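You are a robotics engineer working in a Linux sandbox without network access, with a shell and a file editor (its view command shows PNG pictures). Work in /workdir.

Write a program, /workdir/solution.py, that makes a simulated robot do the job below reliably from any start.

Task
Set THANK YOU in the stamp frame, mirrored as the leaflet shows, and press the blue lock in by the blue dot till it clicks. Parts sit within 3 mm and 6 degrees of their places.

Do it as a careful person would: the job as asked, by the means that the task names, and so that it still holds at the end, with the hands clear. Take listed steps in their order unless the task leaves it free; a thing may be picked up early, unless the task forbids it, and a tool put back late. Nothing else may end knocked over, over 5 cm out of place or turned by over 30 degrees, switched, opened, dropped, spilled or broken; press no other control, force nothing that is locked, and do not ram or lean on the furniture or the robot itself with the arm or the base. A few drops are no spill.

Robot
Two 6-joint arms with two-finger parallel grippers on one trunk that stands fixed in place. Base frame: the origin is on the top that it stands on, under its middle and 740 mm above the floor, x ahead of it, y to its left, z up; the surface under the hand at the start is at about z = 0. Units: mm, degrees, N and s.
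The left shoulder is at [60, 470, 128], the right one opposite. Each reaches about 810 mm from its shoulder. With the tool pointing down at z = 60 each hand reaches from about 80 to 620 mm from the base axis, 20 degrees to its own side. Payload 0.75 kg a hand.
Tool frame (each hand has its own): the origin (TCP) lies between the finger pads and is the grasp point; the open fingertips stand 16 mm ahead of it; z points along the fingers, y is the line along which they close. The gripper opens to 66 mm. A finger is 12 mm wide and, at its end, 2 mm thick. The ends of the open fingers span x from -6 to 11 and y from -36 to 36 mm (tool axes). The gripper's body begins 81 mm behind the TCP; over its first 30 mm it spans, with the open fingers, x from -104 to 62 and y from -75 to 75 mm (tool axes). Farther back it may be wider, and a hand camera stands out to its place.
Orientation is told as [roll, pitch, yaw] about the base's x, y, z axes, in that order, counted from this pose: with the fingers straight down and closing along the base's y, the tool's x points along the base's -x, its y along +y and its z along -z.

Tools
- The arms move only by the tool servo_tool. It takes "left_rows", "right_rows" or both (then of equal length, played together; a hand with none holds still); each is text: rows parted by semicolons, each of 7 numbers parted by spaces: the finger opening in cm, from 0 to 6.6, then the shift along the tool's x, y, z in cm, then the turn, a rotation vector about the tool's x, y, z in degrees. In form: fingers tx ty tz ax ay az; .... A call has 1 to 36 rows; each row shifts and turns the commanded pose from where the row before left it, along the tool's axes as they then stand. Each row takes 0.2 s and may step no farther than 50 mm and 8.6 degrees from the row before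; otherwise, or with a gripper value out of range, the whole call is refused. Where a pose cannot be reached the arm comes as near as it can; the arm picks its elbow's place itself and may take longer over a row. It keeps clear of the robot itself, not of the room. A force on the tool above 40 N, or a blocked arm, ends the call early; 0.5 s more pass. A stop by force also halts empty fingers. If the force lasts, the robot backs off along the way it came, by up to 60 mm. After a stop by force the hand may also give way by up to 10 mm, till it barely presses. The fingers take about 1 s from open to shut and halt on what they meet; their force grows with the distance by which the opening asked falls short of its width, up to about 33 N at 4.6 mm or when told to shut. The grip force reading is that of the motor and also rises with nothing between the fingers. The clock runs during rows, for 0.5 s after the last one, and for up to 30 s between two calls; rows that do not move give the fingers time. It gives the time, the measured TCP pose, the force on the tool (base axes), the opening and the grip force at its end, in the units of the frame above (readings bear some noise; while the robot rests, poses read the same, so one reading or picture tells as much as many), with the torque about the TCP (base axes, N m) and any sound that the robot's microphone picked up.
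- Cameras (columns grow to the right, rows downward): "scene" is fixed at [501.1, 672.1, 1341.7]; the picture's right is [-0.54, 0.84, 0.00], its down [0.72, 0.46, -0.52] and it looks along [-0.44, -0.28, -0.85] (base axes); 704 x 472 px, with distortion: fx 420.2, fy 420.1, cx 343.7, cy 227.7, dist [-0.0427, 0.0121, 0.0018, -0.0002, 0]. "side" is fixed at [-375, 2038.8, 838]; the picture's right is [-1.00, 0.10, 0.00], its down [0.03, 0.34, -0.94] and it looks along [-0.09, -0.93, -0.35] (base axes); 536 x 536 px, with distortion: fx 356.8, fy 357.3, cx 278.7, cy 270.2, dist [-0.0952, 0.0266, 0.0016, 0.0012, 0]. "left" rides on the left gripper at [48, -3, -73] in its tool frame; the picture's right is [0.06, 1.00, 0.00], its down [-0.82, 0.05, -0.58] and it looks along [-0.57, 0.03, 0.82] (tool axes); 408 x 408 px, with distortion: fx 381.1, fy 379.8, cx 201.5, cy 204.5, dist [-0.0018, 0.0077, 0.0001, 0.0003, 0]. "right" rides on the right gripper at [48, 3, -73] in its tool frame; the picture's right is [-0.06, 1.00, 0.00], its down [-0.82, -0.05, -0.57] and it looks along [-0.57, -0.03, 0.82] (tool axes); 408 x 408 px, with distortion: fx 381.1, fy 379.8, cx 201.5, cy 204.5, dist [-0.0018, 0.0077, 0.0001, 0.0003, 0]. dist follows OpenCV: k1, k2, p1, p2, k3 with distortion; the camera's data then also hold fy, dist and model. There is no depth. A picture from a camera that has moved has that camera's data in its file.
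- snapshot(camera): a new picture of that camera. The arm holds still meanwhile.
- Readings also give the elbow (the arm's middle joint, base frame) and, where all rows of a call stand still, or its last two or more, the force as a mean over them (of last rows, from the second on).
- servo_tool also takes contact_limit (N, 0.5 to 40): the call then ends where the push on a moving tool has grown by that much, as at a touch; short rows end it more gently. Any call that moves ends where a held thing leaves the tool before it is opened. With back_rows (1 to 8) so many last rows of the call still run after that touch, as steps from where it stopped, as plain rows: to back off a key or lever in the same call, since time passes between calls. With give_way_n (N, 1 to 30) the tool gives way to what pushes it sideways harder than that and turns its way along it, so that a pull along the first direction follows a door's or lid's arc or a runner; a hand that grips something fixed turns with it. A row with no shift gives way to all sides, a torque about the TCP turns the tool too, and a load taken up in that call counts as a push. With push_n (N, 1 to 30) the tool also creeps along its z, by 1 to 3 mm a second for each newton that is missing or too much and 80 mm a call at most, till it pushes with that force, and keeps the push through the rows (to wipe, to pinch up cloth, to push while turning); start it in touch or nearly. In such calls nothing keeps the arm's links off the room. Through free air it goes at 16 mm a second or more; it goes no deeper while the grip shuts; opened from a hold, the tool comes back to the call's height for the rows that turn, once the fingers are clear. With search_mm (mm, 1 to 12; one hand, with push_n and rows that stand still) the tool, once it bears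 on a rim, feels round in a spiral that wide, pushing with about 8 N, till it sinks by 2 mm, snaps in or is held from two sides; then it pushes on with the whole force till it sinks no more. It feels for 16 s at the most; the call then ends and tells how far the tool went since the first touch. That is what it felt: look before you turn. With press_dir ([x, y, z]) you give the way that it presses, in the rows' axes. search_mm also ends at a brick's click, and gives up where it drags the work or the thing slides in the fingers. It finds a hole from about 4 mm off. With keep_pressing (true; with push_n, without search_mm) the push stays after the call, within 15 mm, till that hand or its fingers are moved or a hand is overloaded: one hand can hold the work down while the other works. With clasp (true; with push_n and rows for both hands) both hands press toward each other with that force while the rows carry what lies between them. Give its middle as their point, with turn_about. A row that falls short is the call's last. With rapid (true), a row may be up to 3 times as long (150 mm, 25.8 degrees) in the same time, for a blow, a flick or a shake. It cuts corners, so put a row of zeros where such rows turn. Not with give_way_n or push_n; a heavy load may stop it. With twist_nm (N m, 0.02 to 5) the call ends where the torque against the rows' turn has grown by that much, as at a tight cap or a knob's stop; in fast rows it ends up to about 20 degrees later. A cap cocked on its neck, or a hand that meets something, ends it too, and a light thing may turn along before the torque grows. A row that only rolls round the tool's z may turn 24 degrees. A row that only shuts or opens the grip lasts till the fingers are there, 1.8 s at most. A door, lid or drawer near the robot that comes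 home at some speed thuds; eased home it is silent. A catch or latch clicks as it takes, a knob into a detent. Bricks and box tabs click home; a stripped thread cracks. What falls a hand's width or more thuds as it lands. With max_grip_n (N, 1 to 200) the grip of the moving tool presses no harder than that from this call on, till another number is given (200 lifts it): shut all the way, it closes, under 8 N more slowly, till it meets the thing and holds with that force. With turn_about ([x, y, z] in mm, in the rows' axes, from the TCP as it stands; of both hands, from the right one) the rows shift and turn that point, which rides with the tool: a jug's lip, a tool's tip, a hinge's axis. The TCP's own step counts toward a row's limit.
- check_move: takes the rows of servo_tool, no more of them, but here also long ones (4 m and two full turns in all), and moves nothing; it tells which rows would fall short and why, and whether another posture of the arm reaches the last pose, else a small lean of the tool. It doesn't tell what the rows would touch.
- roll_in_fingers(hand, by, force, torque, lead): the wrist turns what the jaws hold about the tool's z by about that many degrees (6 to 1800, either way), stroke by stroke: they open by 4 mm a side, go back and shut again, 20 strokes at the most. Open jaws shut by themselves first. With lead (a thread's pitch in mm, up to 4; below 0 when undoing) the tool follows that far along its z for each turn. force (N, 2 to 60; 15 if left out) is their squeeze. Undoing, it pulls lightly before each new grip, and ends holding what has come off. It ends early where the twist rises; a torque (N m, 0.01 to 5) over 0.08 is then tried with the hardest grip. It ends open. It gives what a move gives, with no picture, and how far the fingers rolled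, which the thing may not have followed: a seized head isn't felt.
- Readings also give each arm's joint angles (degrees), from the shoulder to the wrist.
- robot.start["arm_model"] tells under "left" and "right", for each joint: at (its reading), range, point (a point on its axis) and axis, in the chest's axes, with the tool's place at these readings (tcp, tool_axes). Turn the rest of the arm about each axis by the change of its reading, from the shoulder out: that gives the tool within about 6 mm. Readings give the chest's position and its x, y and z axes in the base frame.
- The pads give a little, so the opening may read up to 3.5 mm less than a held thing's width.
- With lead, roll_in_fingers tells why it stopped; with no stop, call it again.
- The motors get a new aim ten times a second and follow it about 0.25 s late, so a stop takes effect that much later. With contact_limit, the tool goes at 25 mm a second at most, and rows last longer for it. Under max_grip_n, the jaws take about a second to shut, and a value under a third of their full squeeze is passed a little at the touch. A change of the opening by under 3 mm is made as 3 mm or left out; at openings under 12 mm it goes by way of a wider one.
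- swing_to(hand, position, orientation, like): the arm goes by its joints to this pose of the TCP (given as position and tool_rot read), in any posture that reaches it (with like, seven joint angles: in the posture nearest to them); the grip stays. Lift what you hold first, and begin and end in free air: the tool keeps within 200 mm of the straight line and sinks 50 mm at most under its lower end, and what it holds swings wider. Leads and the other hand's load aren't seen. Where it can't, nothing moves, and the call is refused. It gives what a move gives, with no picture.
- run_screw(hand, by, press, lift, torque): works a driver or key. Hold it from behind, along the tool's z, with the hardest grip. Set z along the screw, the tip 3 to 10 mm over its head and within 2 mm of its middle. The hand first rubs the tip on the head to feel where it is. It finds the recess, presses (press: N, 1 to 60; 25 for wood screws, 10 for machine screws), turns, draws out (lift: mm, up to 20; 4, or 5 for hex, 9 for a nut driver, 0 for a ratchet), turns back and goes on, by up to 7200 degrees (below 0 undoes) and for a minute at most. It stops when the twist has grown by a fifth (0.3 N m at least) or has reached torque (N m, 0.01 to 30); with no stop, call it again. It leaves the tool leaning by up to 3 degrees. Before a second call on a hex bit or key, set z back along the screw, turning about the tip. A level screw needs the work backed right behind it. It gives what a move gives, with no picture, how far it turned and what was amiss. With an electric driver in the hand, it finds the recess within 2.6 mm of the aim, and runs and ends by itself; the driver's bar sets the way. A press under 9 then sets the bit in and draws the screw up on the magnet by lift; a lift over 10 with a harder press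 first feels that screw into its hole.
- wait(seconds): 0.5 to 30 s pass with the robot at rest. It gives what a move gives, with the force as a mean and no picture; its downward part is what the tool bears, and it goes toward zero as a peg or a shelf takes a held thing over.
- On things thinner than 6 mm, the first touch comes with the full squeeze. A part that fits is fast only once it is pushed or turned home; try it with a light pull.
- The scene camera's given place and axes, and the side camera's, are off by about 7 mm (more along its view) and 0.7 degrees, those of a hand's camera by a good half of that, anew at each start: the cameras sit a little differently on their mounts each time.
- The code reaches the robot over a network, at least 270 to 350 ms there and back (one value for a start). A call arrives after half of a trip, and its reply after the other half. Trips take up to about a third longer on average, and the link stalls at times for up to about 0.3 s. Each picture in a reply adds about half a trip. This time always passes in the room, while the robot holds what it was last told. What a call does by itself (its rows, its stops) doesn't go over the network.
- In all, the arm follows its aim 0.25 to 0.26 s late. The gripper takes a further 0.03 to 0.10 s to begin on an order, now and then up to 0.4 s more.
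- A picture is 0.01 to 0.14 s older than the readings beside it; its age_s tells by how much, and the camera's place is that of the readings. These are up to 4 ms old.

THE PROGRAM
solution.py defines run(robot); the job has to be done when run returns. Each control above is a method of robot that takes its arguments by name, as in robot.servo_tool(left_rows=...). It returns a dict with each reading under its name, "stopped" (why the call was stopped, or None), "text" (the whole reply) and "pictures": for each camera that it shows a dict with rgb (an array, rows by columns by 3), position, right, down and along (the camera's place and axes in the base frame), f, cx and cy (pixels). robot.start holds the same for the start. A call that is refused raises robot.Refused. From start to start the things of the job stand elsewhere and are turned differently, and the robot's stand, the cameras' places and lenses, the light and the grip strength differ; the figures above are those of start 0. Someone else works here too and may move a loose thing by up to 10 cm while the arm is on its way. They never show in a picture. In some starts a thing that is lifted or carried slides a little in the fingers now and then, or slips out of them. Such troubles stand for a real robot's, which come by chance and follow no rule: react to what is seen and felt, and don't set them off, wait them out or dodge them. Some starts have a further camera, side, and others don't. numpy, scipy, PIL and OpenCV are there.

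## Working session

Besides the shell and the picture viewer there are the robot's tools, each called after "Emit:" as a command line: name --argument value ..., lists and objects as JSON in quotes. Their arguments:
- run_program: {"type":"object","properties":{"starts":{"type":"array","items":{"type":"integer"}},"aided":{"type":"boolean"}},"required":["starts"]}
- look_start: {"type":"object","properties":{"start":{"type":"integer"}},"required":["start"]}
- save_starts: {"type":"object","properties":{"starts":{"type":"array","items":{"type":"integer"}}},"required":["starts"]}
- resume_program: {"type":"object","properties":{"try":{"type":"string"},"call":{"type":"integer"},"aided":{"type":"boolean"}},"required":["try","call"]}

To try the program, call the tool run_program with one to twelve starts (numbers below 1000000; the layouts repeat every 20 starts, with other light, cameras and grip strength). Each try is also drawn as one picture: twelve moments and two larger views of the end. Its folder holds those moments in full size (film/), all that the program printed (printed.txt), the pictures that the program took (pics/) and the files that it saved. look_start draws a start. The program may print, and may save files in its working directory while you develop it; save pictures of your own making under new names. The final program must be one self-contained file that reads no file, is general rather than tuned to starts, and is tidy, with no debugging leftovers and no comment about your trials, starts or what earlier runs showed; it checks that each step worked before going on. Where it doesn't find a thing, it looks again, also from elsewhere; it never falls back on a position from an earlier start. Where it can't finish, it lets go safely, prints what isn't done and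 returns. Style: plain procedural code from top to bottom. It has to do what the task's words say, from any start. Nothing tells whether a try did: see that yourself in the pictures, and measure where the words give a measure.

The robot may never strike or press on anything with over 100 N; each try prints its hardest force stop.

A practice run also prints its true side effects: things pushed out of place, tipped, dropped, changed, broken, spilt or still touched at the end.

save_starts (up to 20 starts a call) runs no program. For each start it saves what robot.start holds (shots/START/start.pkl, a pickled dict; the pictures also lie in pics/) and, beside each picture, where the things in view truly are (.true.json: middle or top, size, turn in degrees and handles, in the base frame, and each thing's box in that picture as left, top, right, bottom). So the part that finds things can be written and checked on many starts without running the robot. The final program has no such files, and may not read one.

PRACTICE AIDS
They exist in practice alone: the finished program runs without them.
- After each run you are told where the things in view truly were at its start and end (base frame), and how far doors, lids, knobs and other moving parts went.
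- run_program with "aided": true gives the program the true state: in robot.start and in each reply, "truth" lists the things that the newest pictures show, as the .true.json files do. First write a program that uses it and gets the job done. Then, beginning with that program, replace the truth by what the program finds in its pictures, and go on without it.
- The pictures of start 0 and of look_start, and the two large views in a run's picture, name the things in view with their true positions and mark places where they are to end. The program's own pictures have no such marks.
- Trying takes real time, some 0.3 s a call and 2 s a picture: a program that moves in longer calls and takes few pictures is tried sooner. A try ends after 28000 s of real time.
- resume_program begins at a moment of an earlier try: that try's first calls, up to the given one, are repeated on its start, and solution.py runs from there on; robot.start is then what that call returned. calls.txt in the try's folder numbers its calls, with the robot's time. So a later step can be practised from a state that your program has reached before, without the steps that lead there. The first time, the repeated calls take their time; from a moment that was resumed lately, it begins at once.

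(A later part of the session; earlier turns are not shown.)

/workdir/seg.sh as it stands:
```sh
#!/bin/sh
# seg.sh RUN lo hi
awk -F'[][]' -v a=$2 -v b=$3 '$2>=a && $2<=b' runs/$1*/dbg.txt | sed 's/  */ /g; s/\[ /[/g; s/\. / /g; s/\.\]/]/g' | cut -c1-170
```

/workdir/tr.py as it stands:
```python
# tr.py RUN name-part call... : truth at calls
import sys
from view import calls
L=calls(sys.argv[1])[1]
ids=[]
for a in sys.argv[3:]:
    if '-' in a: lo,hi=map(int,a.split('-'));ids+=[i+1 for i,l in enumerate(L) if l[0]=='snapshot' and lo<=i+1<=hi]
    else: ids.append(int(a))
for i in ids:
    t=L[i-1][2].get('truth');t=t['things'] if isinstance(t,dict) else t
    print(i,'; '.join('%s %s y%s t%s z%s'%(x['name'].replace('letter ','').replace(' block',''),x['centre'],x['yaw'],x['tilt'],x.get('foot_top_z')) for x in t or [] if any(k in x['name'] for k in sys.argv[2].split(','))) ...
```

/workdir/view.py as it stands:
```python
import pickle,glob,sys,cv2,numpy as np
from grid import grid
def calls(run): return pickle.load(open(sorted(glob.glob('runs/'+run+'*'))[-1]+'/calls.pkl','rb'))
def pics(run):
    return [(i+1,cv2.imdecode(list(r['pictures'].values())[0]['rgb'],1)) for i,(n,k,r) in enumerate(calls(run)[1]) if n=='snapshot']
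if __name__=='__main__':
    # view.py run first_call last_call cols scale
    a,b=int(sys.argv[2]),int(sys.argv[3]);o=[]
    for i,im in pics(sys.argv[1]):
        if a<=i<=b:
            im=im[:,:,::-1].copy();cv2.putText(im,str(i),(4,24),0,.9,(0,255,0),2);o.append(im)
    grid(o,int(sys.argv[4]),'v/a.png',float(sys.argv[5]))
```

View /workdir/v/a.png

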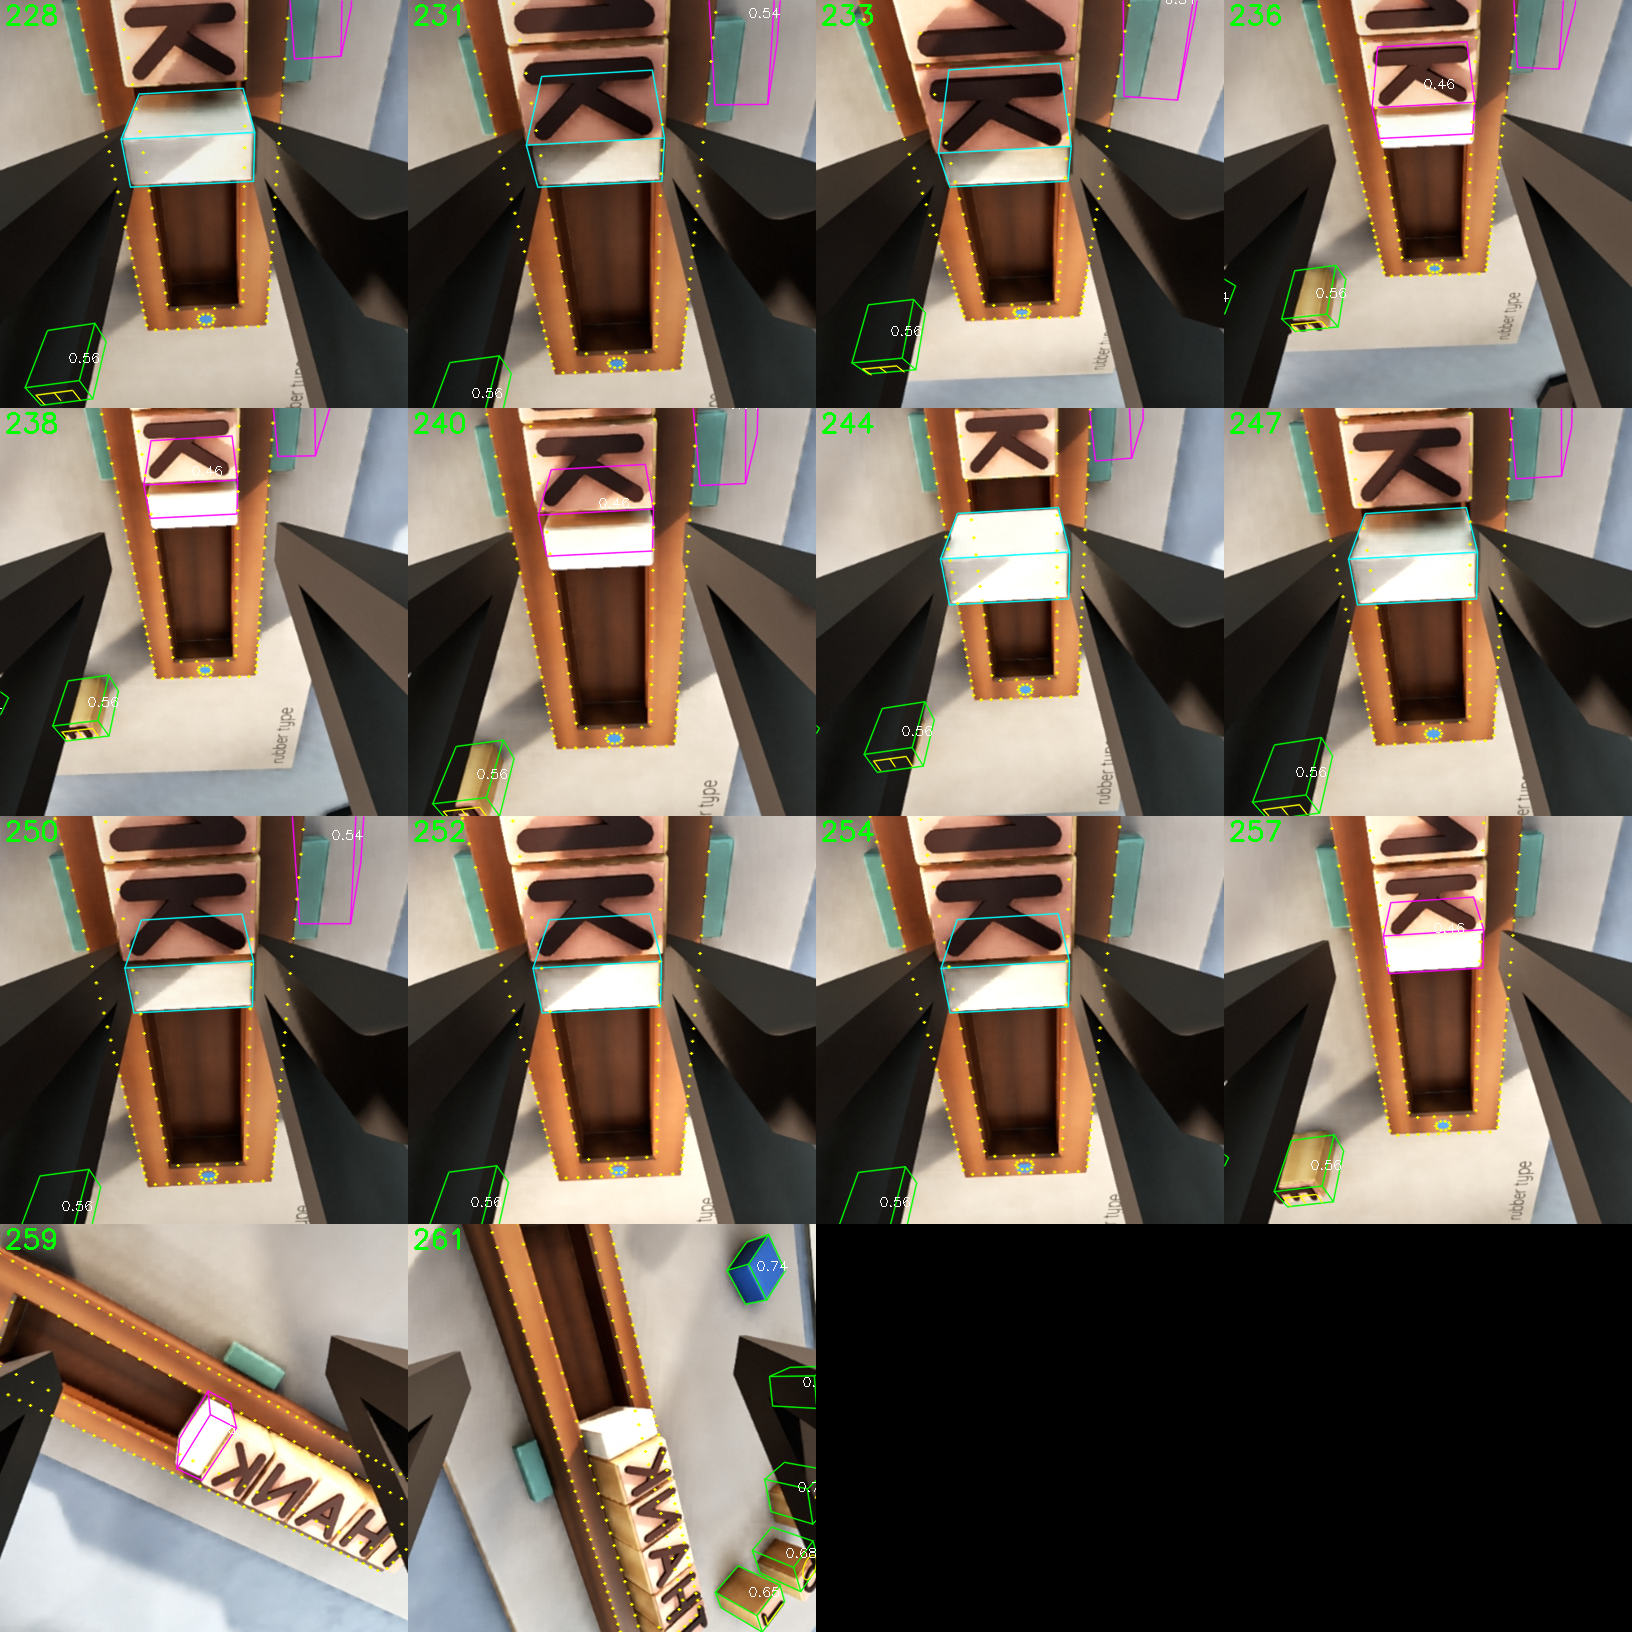

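```bash
cd /workdir && ./seg.sh 015_start42 319 331; ./seg.sh 015_start42 361 399; python tr.py 015_start42 lock,frame,"letter u" 322-331 366-399 | sed 's/\.0//g'; python rep.py 015_start42 322-331 366-399
```

```text
[319] grip 0.67 change [0.1 0.1 -0.3 -0.1 0.2 -0 ] at [1.1 0 4.2] w 26.7
[319] frame True [-0.5 -0.5 -1.3 0.4]
[320] glide [283 94 64] miss [-0.1 -2 -1 0.1 0.2 0.2] F [2 -4 6]
[321] grip 0.67 change [-0 -0 0.1 -0.1 0.2 -0.1] at [1.1 0 4.4] w 26.7
[321] line_up [-5.9 0.1 17.4 -0.1 0.3 0.3]
[322] glide [283 93 48] miss [-0.4 -0.4 -2.6 0.3 0.2 0.1] F [-1 2 4]
[322] ENTER True
[323] glide [283 84 44] miss [1.1 2.1 1.5 0.5 0.2 -0.1] F [-11 22 1]
[324] grip 0.65 change [0.1 0 -0 0 0.3 -0 ] at [1.3 0 4.3] w 26.7
[324] frame True [0.4 -2 -0.1 -0.3]
[324] line_up [-1.2 0.3 0.6 -0.2 0.9 0.3]
[325] glide [284 80 43] miss [1.7 0.7 2.7 0.3 0 0.2] F [-5 12 9]
[326] grip 0.64 change [0.2 0 -0.1 -0 0.7 -0 ] at [1.4 0 4.2] w 26.7
[326] frame True [1.7 -4.5 0.2 0 ]
[326] line_up [-1 0.3 0.4 0 0.9 0.2]
[327] glide [286 73 42] miss [1.5 0.6 3.5 0.3 -0.2 -0.1] F [-9 21 7]
[328] grip 0.64 change [0.1 0 -0.1 -0 0.7 -0 ] at [1.6 0 4.1] w 26.7
[328] frame True [2 -6.9 -0.2 0.2]
[328] line_up [-1 0.2 0.3 0.2 1 -0.3]
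[329] fingers 41 -> 40.9
[330] glide [287 74 70] miss [-3.4 -4.6 0.3 -0.5 0.4 -0.4] F [-0 3 -10]
[331] frame True [-1.5 2.4 0.1 0.5]
[331] RELEASED count 9 
[331] WORK lock 0 lock[434.6 81 20.1] ln0 s0.76 t=705
[331] grasp lock[434.6 81 20.1] ln0 s0.76 right ax1 tilt 45 c1.4 dinf s6.8 off [-2.5 2 ]
[361] grip 0.72 change [1.3 -0 1.3 -0 -2.4 0 ] at [0 -0 5.2] w 26.7
[362] glide [284 105 62] miss [1.9 -1.8 0.3 0.2 -0.1 -0.1] F [2 -4 6]
[363] glide [284 105 62] miss [2.1 -1.4 0.6 -0.2 0 0.2] F [9 -13 -1]
[364] glide [284 105 62] miss [1.9 -0.3 0.3 -0.1 -0.4 -0.1] F [10 -11 -4]
[365] glide [284 105 62] miss [-0.1 -0.2 0.1 -0 -0.1 -0.1] F [10 -12 -2]
[366] grip 0.72 change [-0 0 0.3 -0 0.2 0 ] at [0 0 5.4] w 26.7
[366] line_up [-7.3 -0.2 18.4 0.1 -0.2 0 ]
[367] glide [284 96 63] miss [3.6 2.6 -1.7 0.6 -0 -0 ] F [-9 19 0]
[368] glide [284 96 47] miss [3.8 -3.1 12.5 -1.1 -1 -0.6] F [4 6 26]
[369] glide [288 93 68] miss [-0.1 0.3 0.2 0.5 0 -0.3] F [-1 6 -11]
[370] glide [284 104 63] miss [2.5 -3.6 3.4 -0.5 -0.5 -0 ] F [9 -14 -1]
[371] glide [284 104 63] miss [-0.5 -0.9 1.8 -0.1 0.2 0.1] F [3 -7 -5]
[372] grip 0.84 change [0.1 0 -0.8 0 -0.4 -0.1] at [0.2 0 4.7] w 26.7
[372] frame True [1.7 -1 0 -0.3]
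[372] line_up [-7.3 -2.3 20.8 -0.2 0.3 0.6]
[373] glide [286 103 62] miss [-0.7 0.9 -2.2 0.3 0.4 0.3] F [-2 2 6]
[374] grip 0.77 change [0.1 -0.1 -0.4 0 -0.3 -0.1] at [0.3 -0 4.3] w 26.7
[374] line_up [-7.8 -0.8 16.7 -0.4 0.6 0.6]
[375] glide [286 94 61] miss [2.1 0.1 -1 -0.1 0.1 0.4] F [-6 12 2]
[376] glide [286 94 46] miss [1 -0.4 -0.3 0.2 0.1 -0.3] F [2 2 10]
[376] ENTER True
[377] grip 0.46 change [2 -0.2 -1.4 -0.1 5.3 0 ] at [2.3 -0.3 2.9] w 26.7
[377] frame True [0.9 -3.1 0.2 -0 ]
[377] line_up [1.3 0.5 4.9 -0.2 -5.2 -0.3]
[378] glide [287 94 37] miss [0.3 -2.6 9.2 -0.4 -0.3 -0.2] F [-14 22 12]
[379] glide [287 92 46] miss [0.1 -0.2 0 -0 -0 -0.1] F [-5 10 14]
[380] grip 0.46 change [-2 0.2 1.8 0 -2.8 0 ] at [0.3 -0.1 4.7] w 26.7
[380] frame True [-0.2 -2.2 -0.1 -0.1]
[380] line_up [-0.9 0.3 2.7 0.4 2.4 -0.1]
[381] glide [287 91 31] miss [2.9 -3.5 14 -1.1 -0.5 -0.2] F [-0 6 31]
[382] glide [290 87 45] miss [-0 -0.2 0 -0.2 -0.1 0 ] F [-3 7 14]
[383] grip 0.59 change [-0.2 0 -0.1 0 0.2 0 ] at [0.1 -0 4.6] w 26.7
[383] frame True [2.7 -0.7 0.2 0.1]
[383] line_up [3.1 0.3 2.1 0.6 -1.5 -0.3]
[384] glide [290 90 24] miss [1.5 -5 21.4 -2.2 -1.1 -0.4] F [-11 17 30]
[385] glide [291 85 45] miss [-0.1 -0.1 -0 0 0 -0 ] F [-6 7 13]
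[386] fingers 41 -> 40.9
[387] glide [290 97 72] miss [1.5 -0.5 0.8 0.2 0.1 0 ] F [-3 1 -10]
[388] frame True [0.7 -2.1 -0.2 -0.1]
[388] RELEASED count 9 
[388] WORK lock 2 lock[290.3 87.6 41 ] ln0 s0.68 t=831
[388] PRESS
[389] travel left [-60 21 87 2 73 29] err [-0.1 0.4 -0.7 0.4 0.3 -0.4] tcp [290 85 100]
[391] fingers 0 -> 0.0
[392] glide [291 88 61] miss [1.6 -2.2 0.4 0.1 -0.2 0.1] F [1 -5 5]
[393] glide [291 88 61] miss [0.5 -1.3 -0.1 -0.3 0 0.3] F [9 -19 0]
[394] servo_tool ['heard: snap']
[394] glide [291 88 41] miss [1.3 -1.6 13.3 -0.4 -0.4 0 ] F [1 -3 26]
[395] glide [291 88 86] miss [1.1 -2.2 1 -0.3 -0.2 -0.3] F [-1 2 -10]
[396] fingers 66 -> 66.0
[398] travel left [0 -15 105 0 90 0] err [-0.4 0.1 -0.4 -0.1 0.1 -0.3] tcp [342 468 235]
[399] travel right [0 -15 105 0 90 0] err [0.3 0.4 -0.3 0 0.3 0.4] tcp [341 -468 232]
324 u [280, 90, 42] y-89 t1 z[24, 60]; o [279, 66, 41] y-89 t0 z[24, 59]; y [280, 42, 41] y-89 t0 z[24, 59]; spacer [280, 25, 38] y-89 t0 z[24, 52]; k [280, 10, 41] y-89 t0 z[24, 59]; n [280, -10, 41] y91 t0 z[24, 59]; a [280, -33, 41] y-89 t0 z[24, 59]; h [281, -55, 42] y91 t0 z[24, 59]; t [281, -74, 42] y-89 t1 z[24, 59]; type lock [429, 81, 20] y36 t90 z[12, 28]; stamp frame [280, 18, 25] y-89 t0 z[12, 38]; e [358, 171, 29] y-81 t0 z[12, 47]; l [360, -129, 29] y-81 t0 z[12, 47]; w [435, -93, 29] y-85 t0 z[12, 47]
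326 u [281, 85, 42] y-89 t1 z[24, 59]; o [281, 62, 41] y-89 t0 z[24, 59]; y [281, 38, 42] y-89 t0 z[24, 59]; spacer [282, 21, 38] y-89 t0 z[24, 52]; k [281, 6, 42] y-89 t0 z[24, 59]; n [282, -15, 42] y91 t0 z[24, 59]; a [282, -37, 42] y-89 t1 z[24, 59]; h [282, -59, 42] y91 t1 z[24, 59]; t [282, -78, 42] y-89 t1 z[24, 59]; type lock [430, 78, 20] y43 t90 z[12, 28]; stamp frame [281, 15, 25] y-90 t0 z[12, 38]; e [359, 168, 29] y-81 t0 z[12, 47]; l [362, -132, 29] y-81 t0 z[12, 47]; w [436, -96, 29] y-85 t0 z[12, 47]
328 u [283, 78, 41] y-89 t0 z[24, 59]; o [282, 55, 42] y-89 t0 z[24, 59]; y [283, 31, 42] y-89 t0 z[24, 59]; spacer [283, 14, 38] y-89 t0 z[24, 52]; k [283, -1, 42] y-89 t0 z[24, 59]; n [283, -22, 42] y91 t1 z[24, 59]; a [284, -44, 42] y-89 t1 z[24, 59]; h [284, -66, 42] y91 t1 z[24, 59]; t [284, -85, 42] y-89 t1 z[24, 59]; type lock [431, 72, 20] y42 t90 z[12, 28]; stamp frame [283, 8, 25] y-89 t0 z[12, 38]; e [360, 162, 29] y-80 t0 z[12, 47]; l [364, -138, 29] y-80 t0 z[12, 47]; w [438, -102, 29] y-85 t0 z[12, 47]
331 u [280, 80, 41] y-89 t0 z[24, 59]; o [281, 57, 41] y-89 t0 z[24, 59]; y [281, 33, 41] y-89 t0 z[24, 59]; spacer [282, 16, 38] y-89 t0 z[24, 52]; k [282, 0, 41] y-89 t0 z[24, 59]; n [282, -21, 41] y91 t0 z[24, 59]; a [283, -44, 41] y-89 t0 z[24, 59]; h [284, -65, 41] y91 t0 z[24, 59]; t [284, -84, 41] y-89 t0 z[24, 59]; type lock [431, 72, 20] y33 t90 z[12, 28]; stamp frame [282, 7, 25] y-89 t0 z[12, 38]; e [360, 162, 29] y-80 t0 z[12, 47]; l [364, -139, 29] y-80 t0 z[12, 47]; w [438, -102, 29] y-85 t0 z[12, 47]
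366 u [280, 80, 41] y-89 t0 z[24, 59]; o [281, 57, 41] y-89 t0 z[24, 59]; y [281, 33, 41] y-89 t0 z[24, 59]; spacer [282, 15, 38] y-89 t0 z[24, 52]; k [282, 0, 41] y-89 t0 z[24, 59]; n [282, -21, 41] y91 t0 z[24, 59]; a [283, -44, 41] y-89 t0 z[24, 59]; h [284, -65, 41] y91 t0 z[24, 59]; t [284, -84, 41] y-89 t0 z[24, 59]; type lock [280, 104, 55] y91 t8 z[40, 71]; e [360, 162, 29] y-80 t0 z[12, 47]; stamp frame [282, 7, 25] y-89 t0 z[12, 38]; l [364, -139, 29] y-80 t0 z[12, 47]; w [438, -102, 29] y-85 t0 z[12, 47]
372 u [282, 79, 41] y-89 t0 z[24, 59]; o [282, 56, 41] y-89 t0 z[24, 59]; y [283, 32, 41] y-89 t0 z[24, 59]; spacer [283, 14, 38] y-89 t0 z[24, 52]; k [283, -1, 41] y-89 t0 z[24, 59]; n [284, -22, 41] y91 t0 z[24, 59]; a [284, -45, 41] y-89 t0 z[24, 59]; h [284, -67, 41] y91 t0 z[24, 59]; t [285, -86, 41] y-89 t0 z[24, 59]; type lock [280, 105, 57] y92 t1 z[42, 72]; e [360, 160, 29] y-80 t0 z[12, 47]; stamp frame [283, 6, 25] y-89 t0 z[12, 38]; l [364, -140, 29] y-80 t0 z[12, 47]; w [438, -103, 29] y-85 t0 z[12, 47]
374 u [282, 79, 41] y-89 t0 z[24, 59]; o [282, 56, 41] y-89 t0 z[24, 59]; y [283, 32, 41] y-89 t0 z[24, 59]; spacer [283, 14, 38] y-89 t0 z[24, 52]; k [283, -1, 41] y-89 t0 z[24, 59]; n [284, -22, 41] y91 t0 z[24, 59]; a [284, -45, 41] y-89 t0 z[24, 59]; h [284, -67, 41] y91 t0 z[24, 59]; t [285, -86, 41] y-89 t0 z[24, 59]; type lock [281, 105, 53] y92 t1 z[38, 67]; e [360, 160, 29] y-80 t0 z[12, 47]; stamp frame [283, 6, 25] y-89 t0 z[12, 38]; l [364, -140, 29] y-80 t0 z[12, 47]; w [438, -103, 29] y-85 t0 z[12, 47]
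377 u [283, 76, 42] y-89 t1 z[24, 59]; o [283, 53, 42] y-89 t1 z[24, 59]; y [283, 30, 42] y-89 t1 z[24, 59]; spacer [283, 12, 38] y-89 t1 z[24, 52]; k [283, -3, 42] y-89 t0 z[24, 59]; n [284, -23, 42] y91 t0 z[24, 59]; a [284, -46, 42] y-89 t1 z[24, 59]; h [285, -68, 42] y91 t1 z[24, 59]; t [285, -87, 42] y-89 t1 z[24, 59]; type lock [283, 95, 39] y91 t1 z[24, 53]; e [360, 160, 29] y-80 t0 z[12, 47]; stamp frame [283, 5, 25] y-89 t0 z[12, 38]; l [364, -140, 29] y-80 t0 z[12, 47]; w [439, -104, 29] y-85 t0 z[12, 47]
380 u [283, 74, 42] y-89 t3 z[24, 60]; o [283, 52, 42] y-89 t2 z[24, 60]; y [283, 28, 42] y-89 t2 z[24, 60]; spacer [284, 11, 38] y-89 t2 z[24, 52]; k [284, -4, 42] y-89 t1 z[24, 59]; n [284, -24, 42] y91 t1 z[24, 59]; a [284, -47, 42] y-89 t1 z[24, 59]; h [285, -69, 42] y91 t2 z[24, 59]; t [285, -87, 42] y-89 t2 z[24, 59]; type lock [283, 93, 39] y91 t5 z[24, 54]; e [360, 160, 29] y-80 t0 z[12, 47]; stamp frame [284, 5, 25] y-89 t0 z[12, 38]; l [364, -141, 29] y-80 t0 z[12, 47]; w [439, -104, 29] y-85 t0 z[12, 47]
383 u [285, 70, 42] y-89 t1 z[25, 60]; o [286, 47, 42] y-89 t2 z[25, 60]; y [286, 24, 42] y-89 t2 z[25, 60]; spacer [286, 7, 38] y-89 t2 z[24, 53]; k [286, -9, 42] y-89 t2 z[24, 59]; n [287, -29, 42] y91 t2 z[24, 60]; a [287, -52, 42] y-89 t2 z[24, 60]; h [287, -74, 42] y91 t2 z[24, 60]; t [288, -92, 42] y-89 t2 z[24, 60]; type lock [285, 89, 39] y91 t1 z[24, 53]; e [363, 155, 29] y-80 t0 z[12, 47]; stamp frame [286, 0, 25] y-89 t0 z[12, 38]; l [367, -146, 29] y-80 t0 z[12, 47]; w [441, -109, 29] y-85 t0 z[12, 47]
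388 u [286, 71, 41] y-89 t0 z[24, 59]; o [287, 48, 41] y-89 t0 z[24, 59]; y [287, 24, 41] y-89 t0 z[24, 59]; spacer [287, 6, 38] y-89 t0 z[24, 52]; k [287, -9, 41] y-89 t0 z[24, 59]; n [288, -30, 41] y91 t0 z[24, 59]; a [288, -53, 41] y-89 t0 z[24, 59]; h [288, -75, 41] y91 t0 z[24, 59]; t [289, -94, 41] y-89 t0 z[24, 59]; type lock [286, 90, 39] y89 t0 z[24, 53]; e [364, 153, 29] y-80 t0 z[12, 47]; stamp frame [287, -2, 25] y-89 t0 z[12, 38]; w [442, -110, 29] y-85 t0 z[12, 47]; l [368, -147, 29] y-80 t0 z[12, 47]
390 u [286, 71, 41] y-89 t0 z[24, 59]; o [287, 48, 41] y-89 t0 z[24, 59]; y [287, 24, 41] y-89 t0 z[24, 59]; spacer [287, 6, 38] y-89 t0 z[24, 52]; k [287, -9, 41] y-89 t0 z[24, 59]; n [288, -30, 41] y91 t0 z[24, 59]; a [288, -53, 41] y-89 t0 z[24, 59]; h [288, -75, 41] y91 t0 z[24, 59]; t [289, -94, 41] y-89 t0 z[24, 59]; type lock [286, 90, 39] y89 t0 z[24, 53]; stamp frame [287, -2, 25] y-89 t0 z[12, 38]; e [364, 153, 29] y-80 t0 z[12, 47]; l [368, -147, 29] y-80 t0 z[12, 47]; w [442, -110, 29] y-85 t0 z[12, 47]
397 u [286, 71, 41] y-89 t0 z[24, 59]; o [287, 48, 41] y-89 t0 z[24, 59]; y [287, 24, 41] y-89 t0 z[24, 59]; spacer [287, 6, 38] y-89 t0 z[24, 52]; k [287, -9, 41] y-89 t0 z[24, 59]; n [288, -30, 41] y91 t0 z[24, 59]; a [288, -53, 41] y-89 t0 z[24, 59]; h [288, -75, 41] y91 t0 z[24, 59]; t [289, -94, 41] y-89 t0 z[24, 59]; type lock [286, 91, 39] y89 t0 z[24, 53]; stamp frame [287, -2, 25] y-89 t0 z[12, 38]; e [364, 153, 29] y-80 t0 z[12, 47]; l [368, -147, 29] y-80 t0 z[12, 47]; w [442, -111, 29] y-85 t0 z[12, 47]
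```

View /workdir/v/a.png

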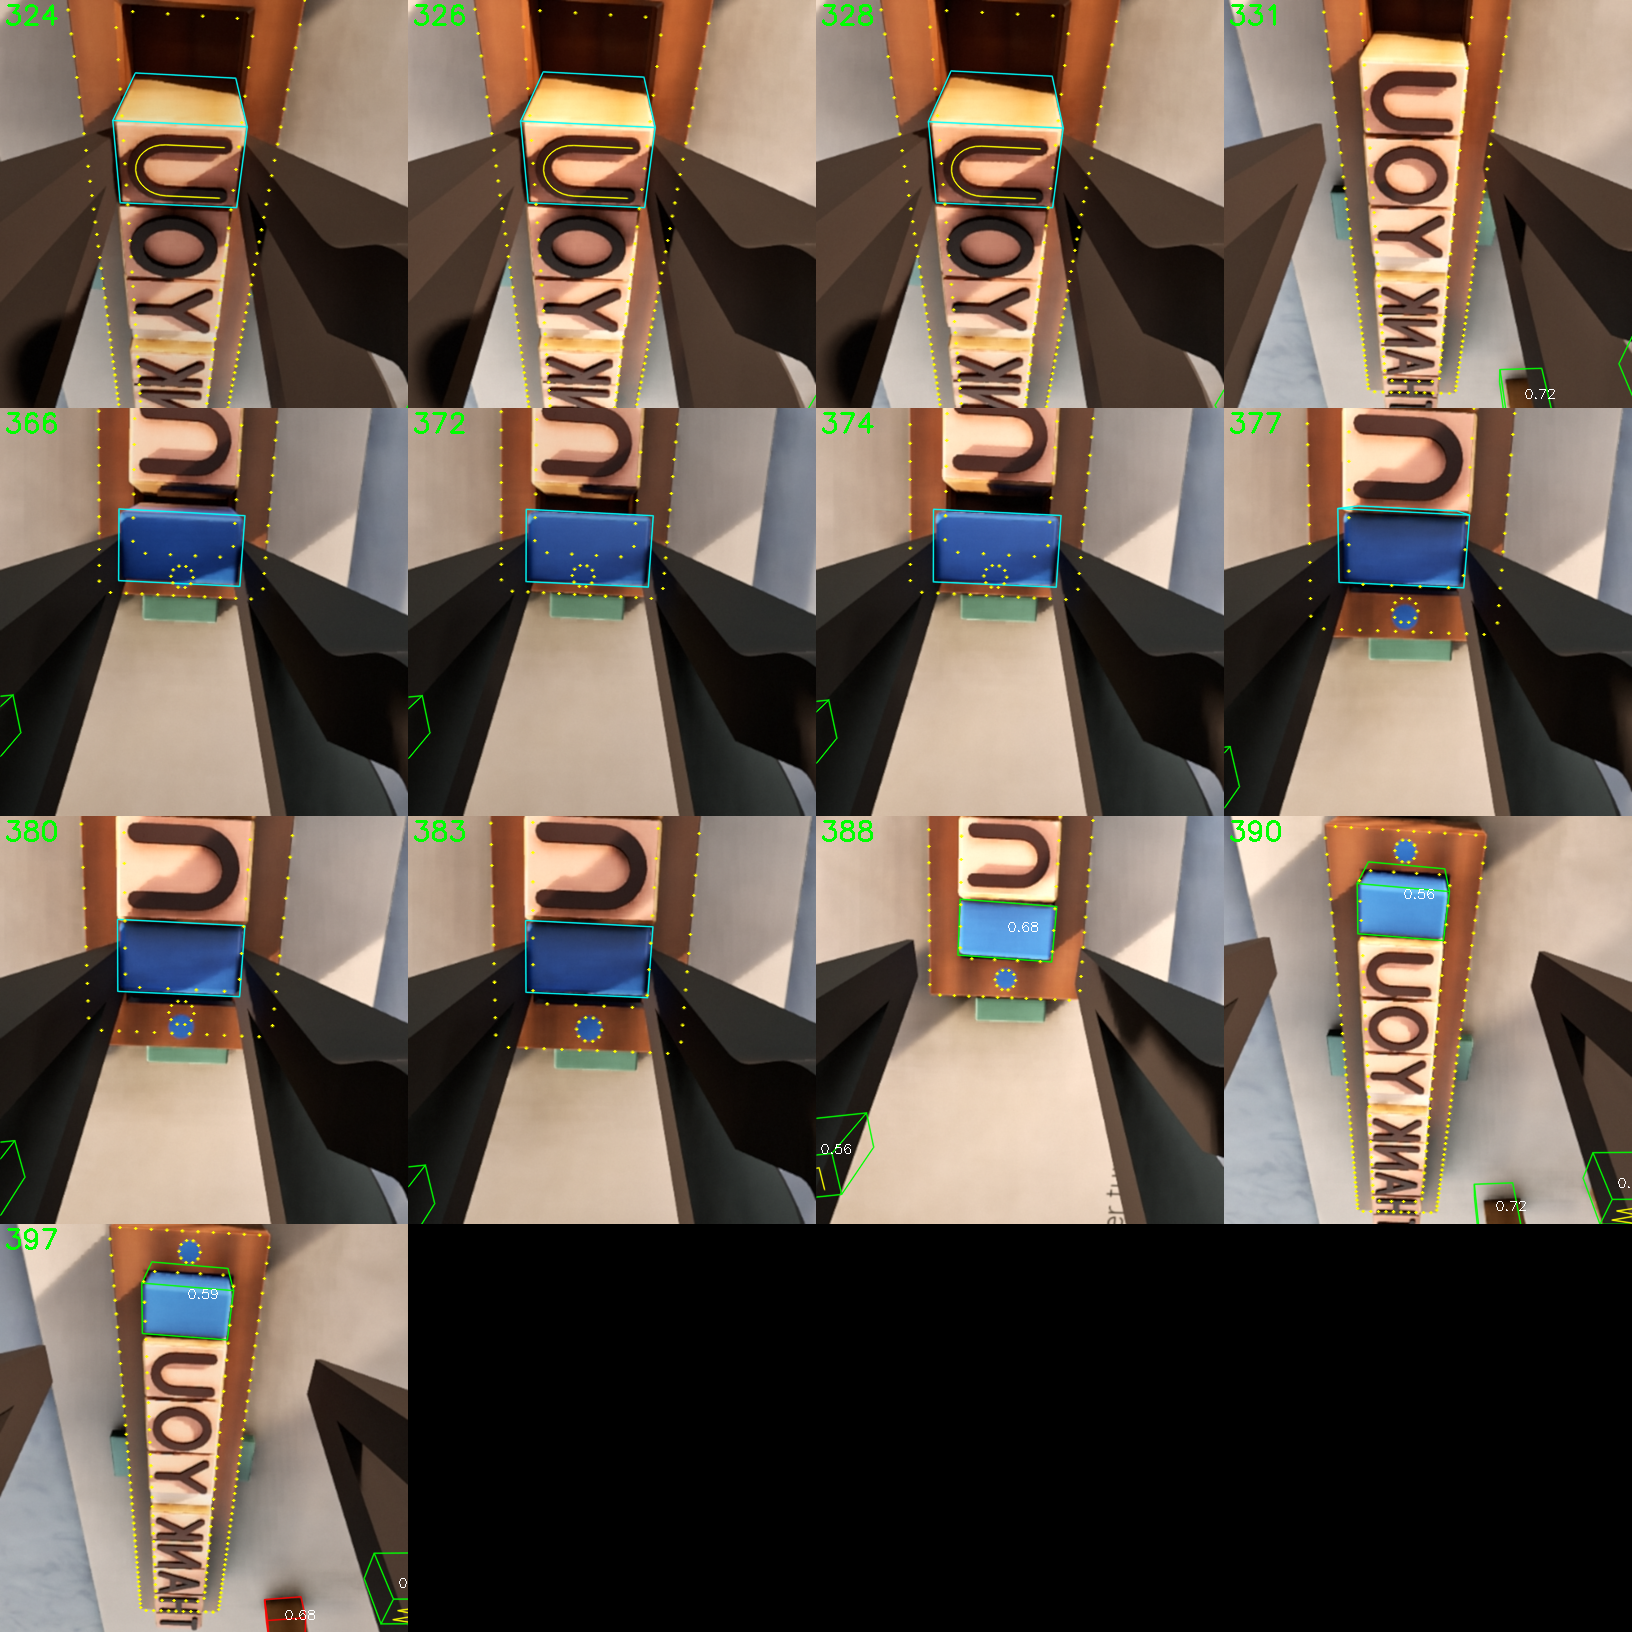

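```bash
cd /workdir && sed -i "s/'%s %s y%s t%s z%s'%(x\['name'\].replace('letter ','').replace(' block',''),x\['centre'\],x\['yaw'\],x\['tilt'\],x.get('foot_top_z'))/('%s %s y%s t%s'%(x['name'].replace('letter ','').replace(' block','').replace('stamp ','').replace('type ',''),x['centre'],x['yaw'],x['tilt'])).replace('.0','').replace(', ',' ')/" tr.py; ./seg.sh 015_start43 318 340 | grep -v "grip 0"; ./seg.sh 015_start43 457 472; python tr.py 015_start43 "lock,frame,letter u,letter o,letter t" 277 325 457 459; python rep.py 015_start43 318-340 455-459
```

```text
[318] glide [279 127 63] miss [-1.5 0.6 -1.9 0.2 0.5 0 ] F [-9 11 -2]
[319] glide [279 127 63] miss [-0 -0.9 2.5 -0.4 -0.1 0.2] F [4 -4 -6]
[320] line_up [-7.1 -0.3 21.2 0.1 4 0.7]
[321] glide [279 126 63] miss [-2.1 0.7 0.9 0.2 0.4 -0.1] F [10 -15 -2]
[322] glide [279 126 63] miss [-1.2 2.2 -1.6 0.2 0.4 -0.1] F [-3 3 5]
[323] glide [279 126 63] miss [-0.4 -0.3 -0.8 -0 -0.3 -0.2] F [-5 10 -1]
[324] line_up [-6.9 -0.4 17.6 0.3 0.9 -0.2]
[325] glide [279 118 63] miss [-1.9 1.6 0.2 0 0.3 -0.1] F [-10 16 0]
[326] glide [279 118 47] miss [-1.3 -0.6 10.6 -1 -0.2 0.2] F [0 5 25]
[327] glide [278 117 66] miss [-1.8 1.2 -0.4 0.3 0.2 -0 ] F [1 2 -11]
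[328] glide [279 126 63] miss [-2 1.5 0.6 -0.1 0.1 -0.4] F [7 -13 -4]
[329] glide [279 126 63] miss [-0.4 1.8 0.4 0.1 -0.2 -0 ] F [-8 11 1]
[330] line_up [-9.7 -0.6 18.8 0.1 3.2 -0.1]
[331] glide [279 125 63] miss [-1.6 0.8 0.7 0.1 0.3 0.1] F [9 -14 -2]
[332] glide [279 125 63] miss [1 -0.9 1.9 -0.4 -0.5 -0.2] F [-5 5 3]
[333] glide [279 125 63] miss [-0.2 0.3 0.5 -0 0.1 -0.1] F [-6 7 2]
[334] line_up [-7.2 -0.5 19 -0.1 0.2 -0.1]
[335] glide [280 116 63] miss [-0.5 2.3 -0.9 0.2 0.3 0.1] F [-9 15 0]
[336] glide [280 116 48] miss [-1.8 0.8 9.6 -0.5 -0.1 -0.1] F [1 9 27]
[337] glide [278 117 65] miss [-2.3 1.1 -0.6 0.1 0.2 -0.5] F [1 1 -12]
[338] glide [279 126 63] miss [-1.6 1.1 0.6 0.1 -0.1 -0.6] F [8 -13 -2]
[339] glide [279 126 63] miss [-0.4 0.7 -0.1 0.1 -0.1 -0.4] F [-9 11 0]
[340] line_up [-7.8 -0.4 18.5 0.1 0.4 -0.4]
[457] frame True [0.4 -1.8 0 -0 ]
[457] RELEASED count 9 
[457] WORK lock 5 lock[278.4 119.6 40.8] ln0 s0.68 t=944
[457] PRESS
[458] travel left [-59 13 98 3 68 -149] err [0.2 -0.7 0.6 0 -0 0.3] tcp [279 125 102]
[460] fingers 0 -> 0.0
[461] glide [278 122 61] miss [-4 2.1 1.3 0.3 0.6 0.1] F [2 -2 7]
[462] glide [278 122 61] miss [-0.3 0.4 -0.9 0 0.2 -0 ] F [-7 8 2]
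[463] glide [278 122 42] miss [-1.5 3.1 12.8 -0.6 -0.1 0.1] F [0 -1 27]
[464] glide [278 122 61] miss [-1.9 3.3 -0.2 0.6 0.2 -0.1] F [-8 14 -2]
[465] glide [278 122 61] miss [-1 0.8 0.6 0 0.6 0.4] F [-8 12 0]
[466] glide [278 122 34] miss [-1 1.3 20.6 -1.2 -0.2 0.2] F [-1 1 41]
[467] glide [278 122 61] miss [-2.1 2.3 -1.3 0.4 0.2 -0.3] F [-6 12 -2]
[468] glide [278 122 61] miss [-0.3 -0.3 1 -0.1 0.5 0.4] F [-5 8 1]
[469] servo_tool STOPPED stopped in row 13 (left hand): the force on the tool passed its limit at 45 N (the readings are from after the stop); the commanded pose is now t
[469] glide [278 122 26] miss [-1.6 0.5 29.3 -1.3 -0.2 0.6] F [-2 4 -1]
[470] servo_tool ['stops so far: 1, the hardest at 45 N']
[470] glide [278 122 86] miss [1.4 -2.7 7.2 -1.1 -0.5 -0.2] F [1 0 -9]
[471] servo_tool ['stops so far: 1, the hardest at 45 N']
[471] fingers 66 -> 65.8
[472] WORK lock 6 lock[278.4 119.6 40.8] ln0 s0.68 t=973
[472] PRESS
277 u [279 101 41] y-90 t0; o [279 78 41] y90 t0; y [279 54 41] y-90 t0; spacer [279 36 38] y90 t0; k [279 21 41] y-90 t0; n [279 0 41] y90 t0; a [279 -23 41] y-90 t0; h [279 -45 41] y-90 t0; t [279 -64 41] y-90 t0; lock [386 82 20] y147 t90; frame [279 28 25] y-90 t0; e [360 180 29] y-82 t0; l [360 -120 29] y-82 t0; w [435 -85 29] y-86 t0
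325 u [279 99 41] y-90 t0; o [279 76 41] y90 t0; y [279 52 41] y-90 t0; spacer [279 35 38] y90 t0; k [279 20 41] y-90 t0; n [279 0 41] y90 t0; a [279 -23 41] y-90 t0; h [279 -45 42] y-90 t0; t [279 -64 42] y-90 t1; lock [277 118 56] y90 t175; e [360 180 29] y-82 t0; frame [279 28 25] y-90 t0; l [360 -120 29] y-82 t0; w [435 -85 29] y-86 t0
457 u [278 102 41] y-89 t0; o [278 79 41] y91 t0; y [279 55 41] y-89 t0; spacer [279 38 38] y91 t0; k [279 22 41] y-89 t0; n [280 2 41] y91 t0; a [280 -21 41] y-89 t0; h [281 -43 41] y-89 t0; t [281 -62 41] y-89 t0; lock [278 121 39] y91 t180; e [360 179 29] y-82 t0; frame [279 29 25] y-89 t0; l [360 -121 29] y-82 t0; w [435 -86 29] y-86 t0
459 u [278 102 41] y-89 t0; o [278 79 41] y91 t0; y [279 55 41] y-89 t0; spacer [279 38 38] y91 t0; k [279 22 41] y-89 t0; n [280 2 41] y91 t0; a [280 -21 41] y-89 t0; h [281 -43 41] y-89 t0; t [281 -62 41] y-89 t0; lock [278 121 39] y91 t180; e [360 179 29] y-82 t0; frame [279 29 25] y-89 t0; l [360 -121 29] y-82 t0; w [435 -86 29] y-86 t0
```

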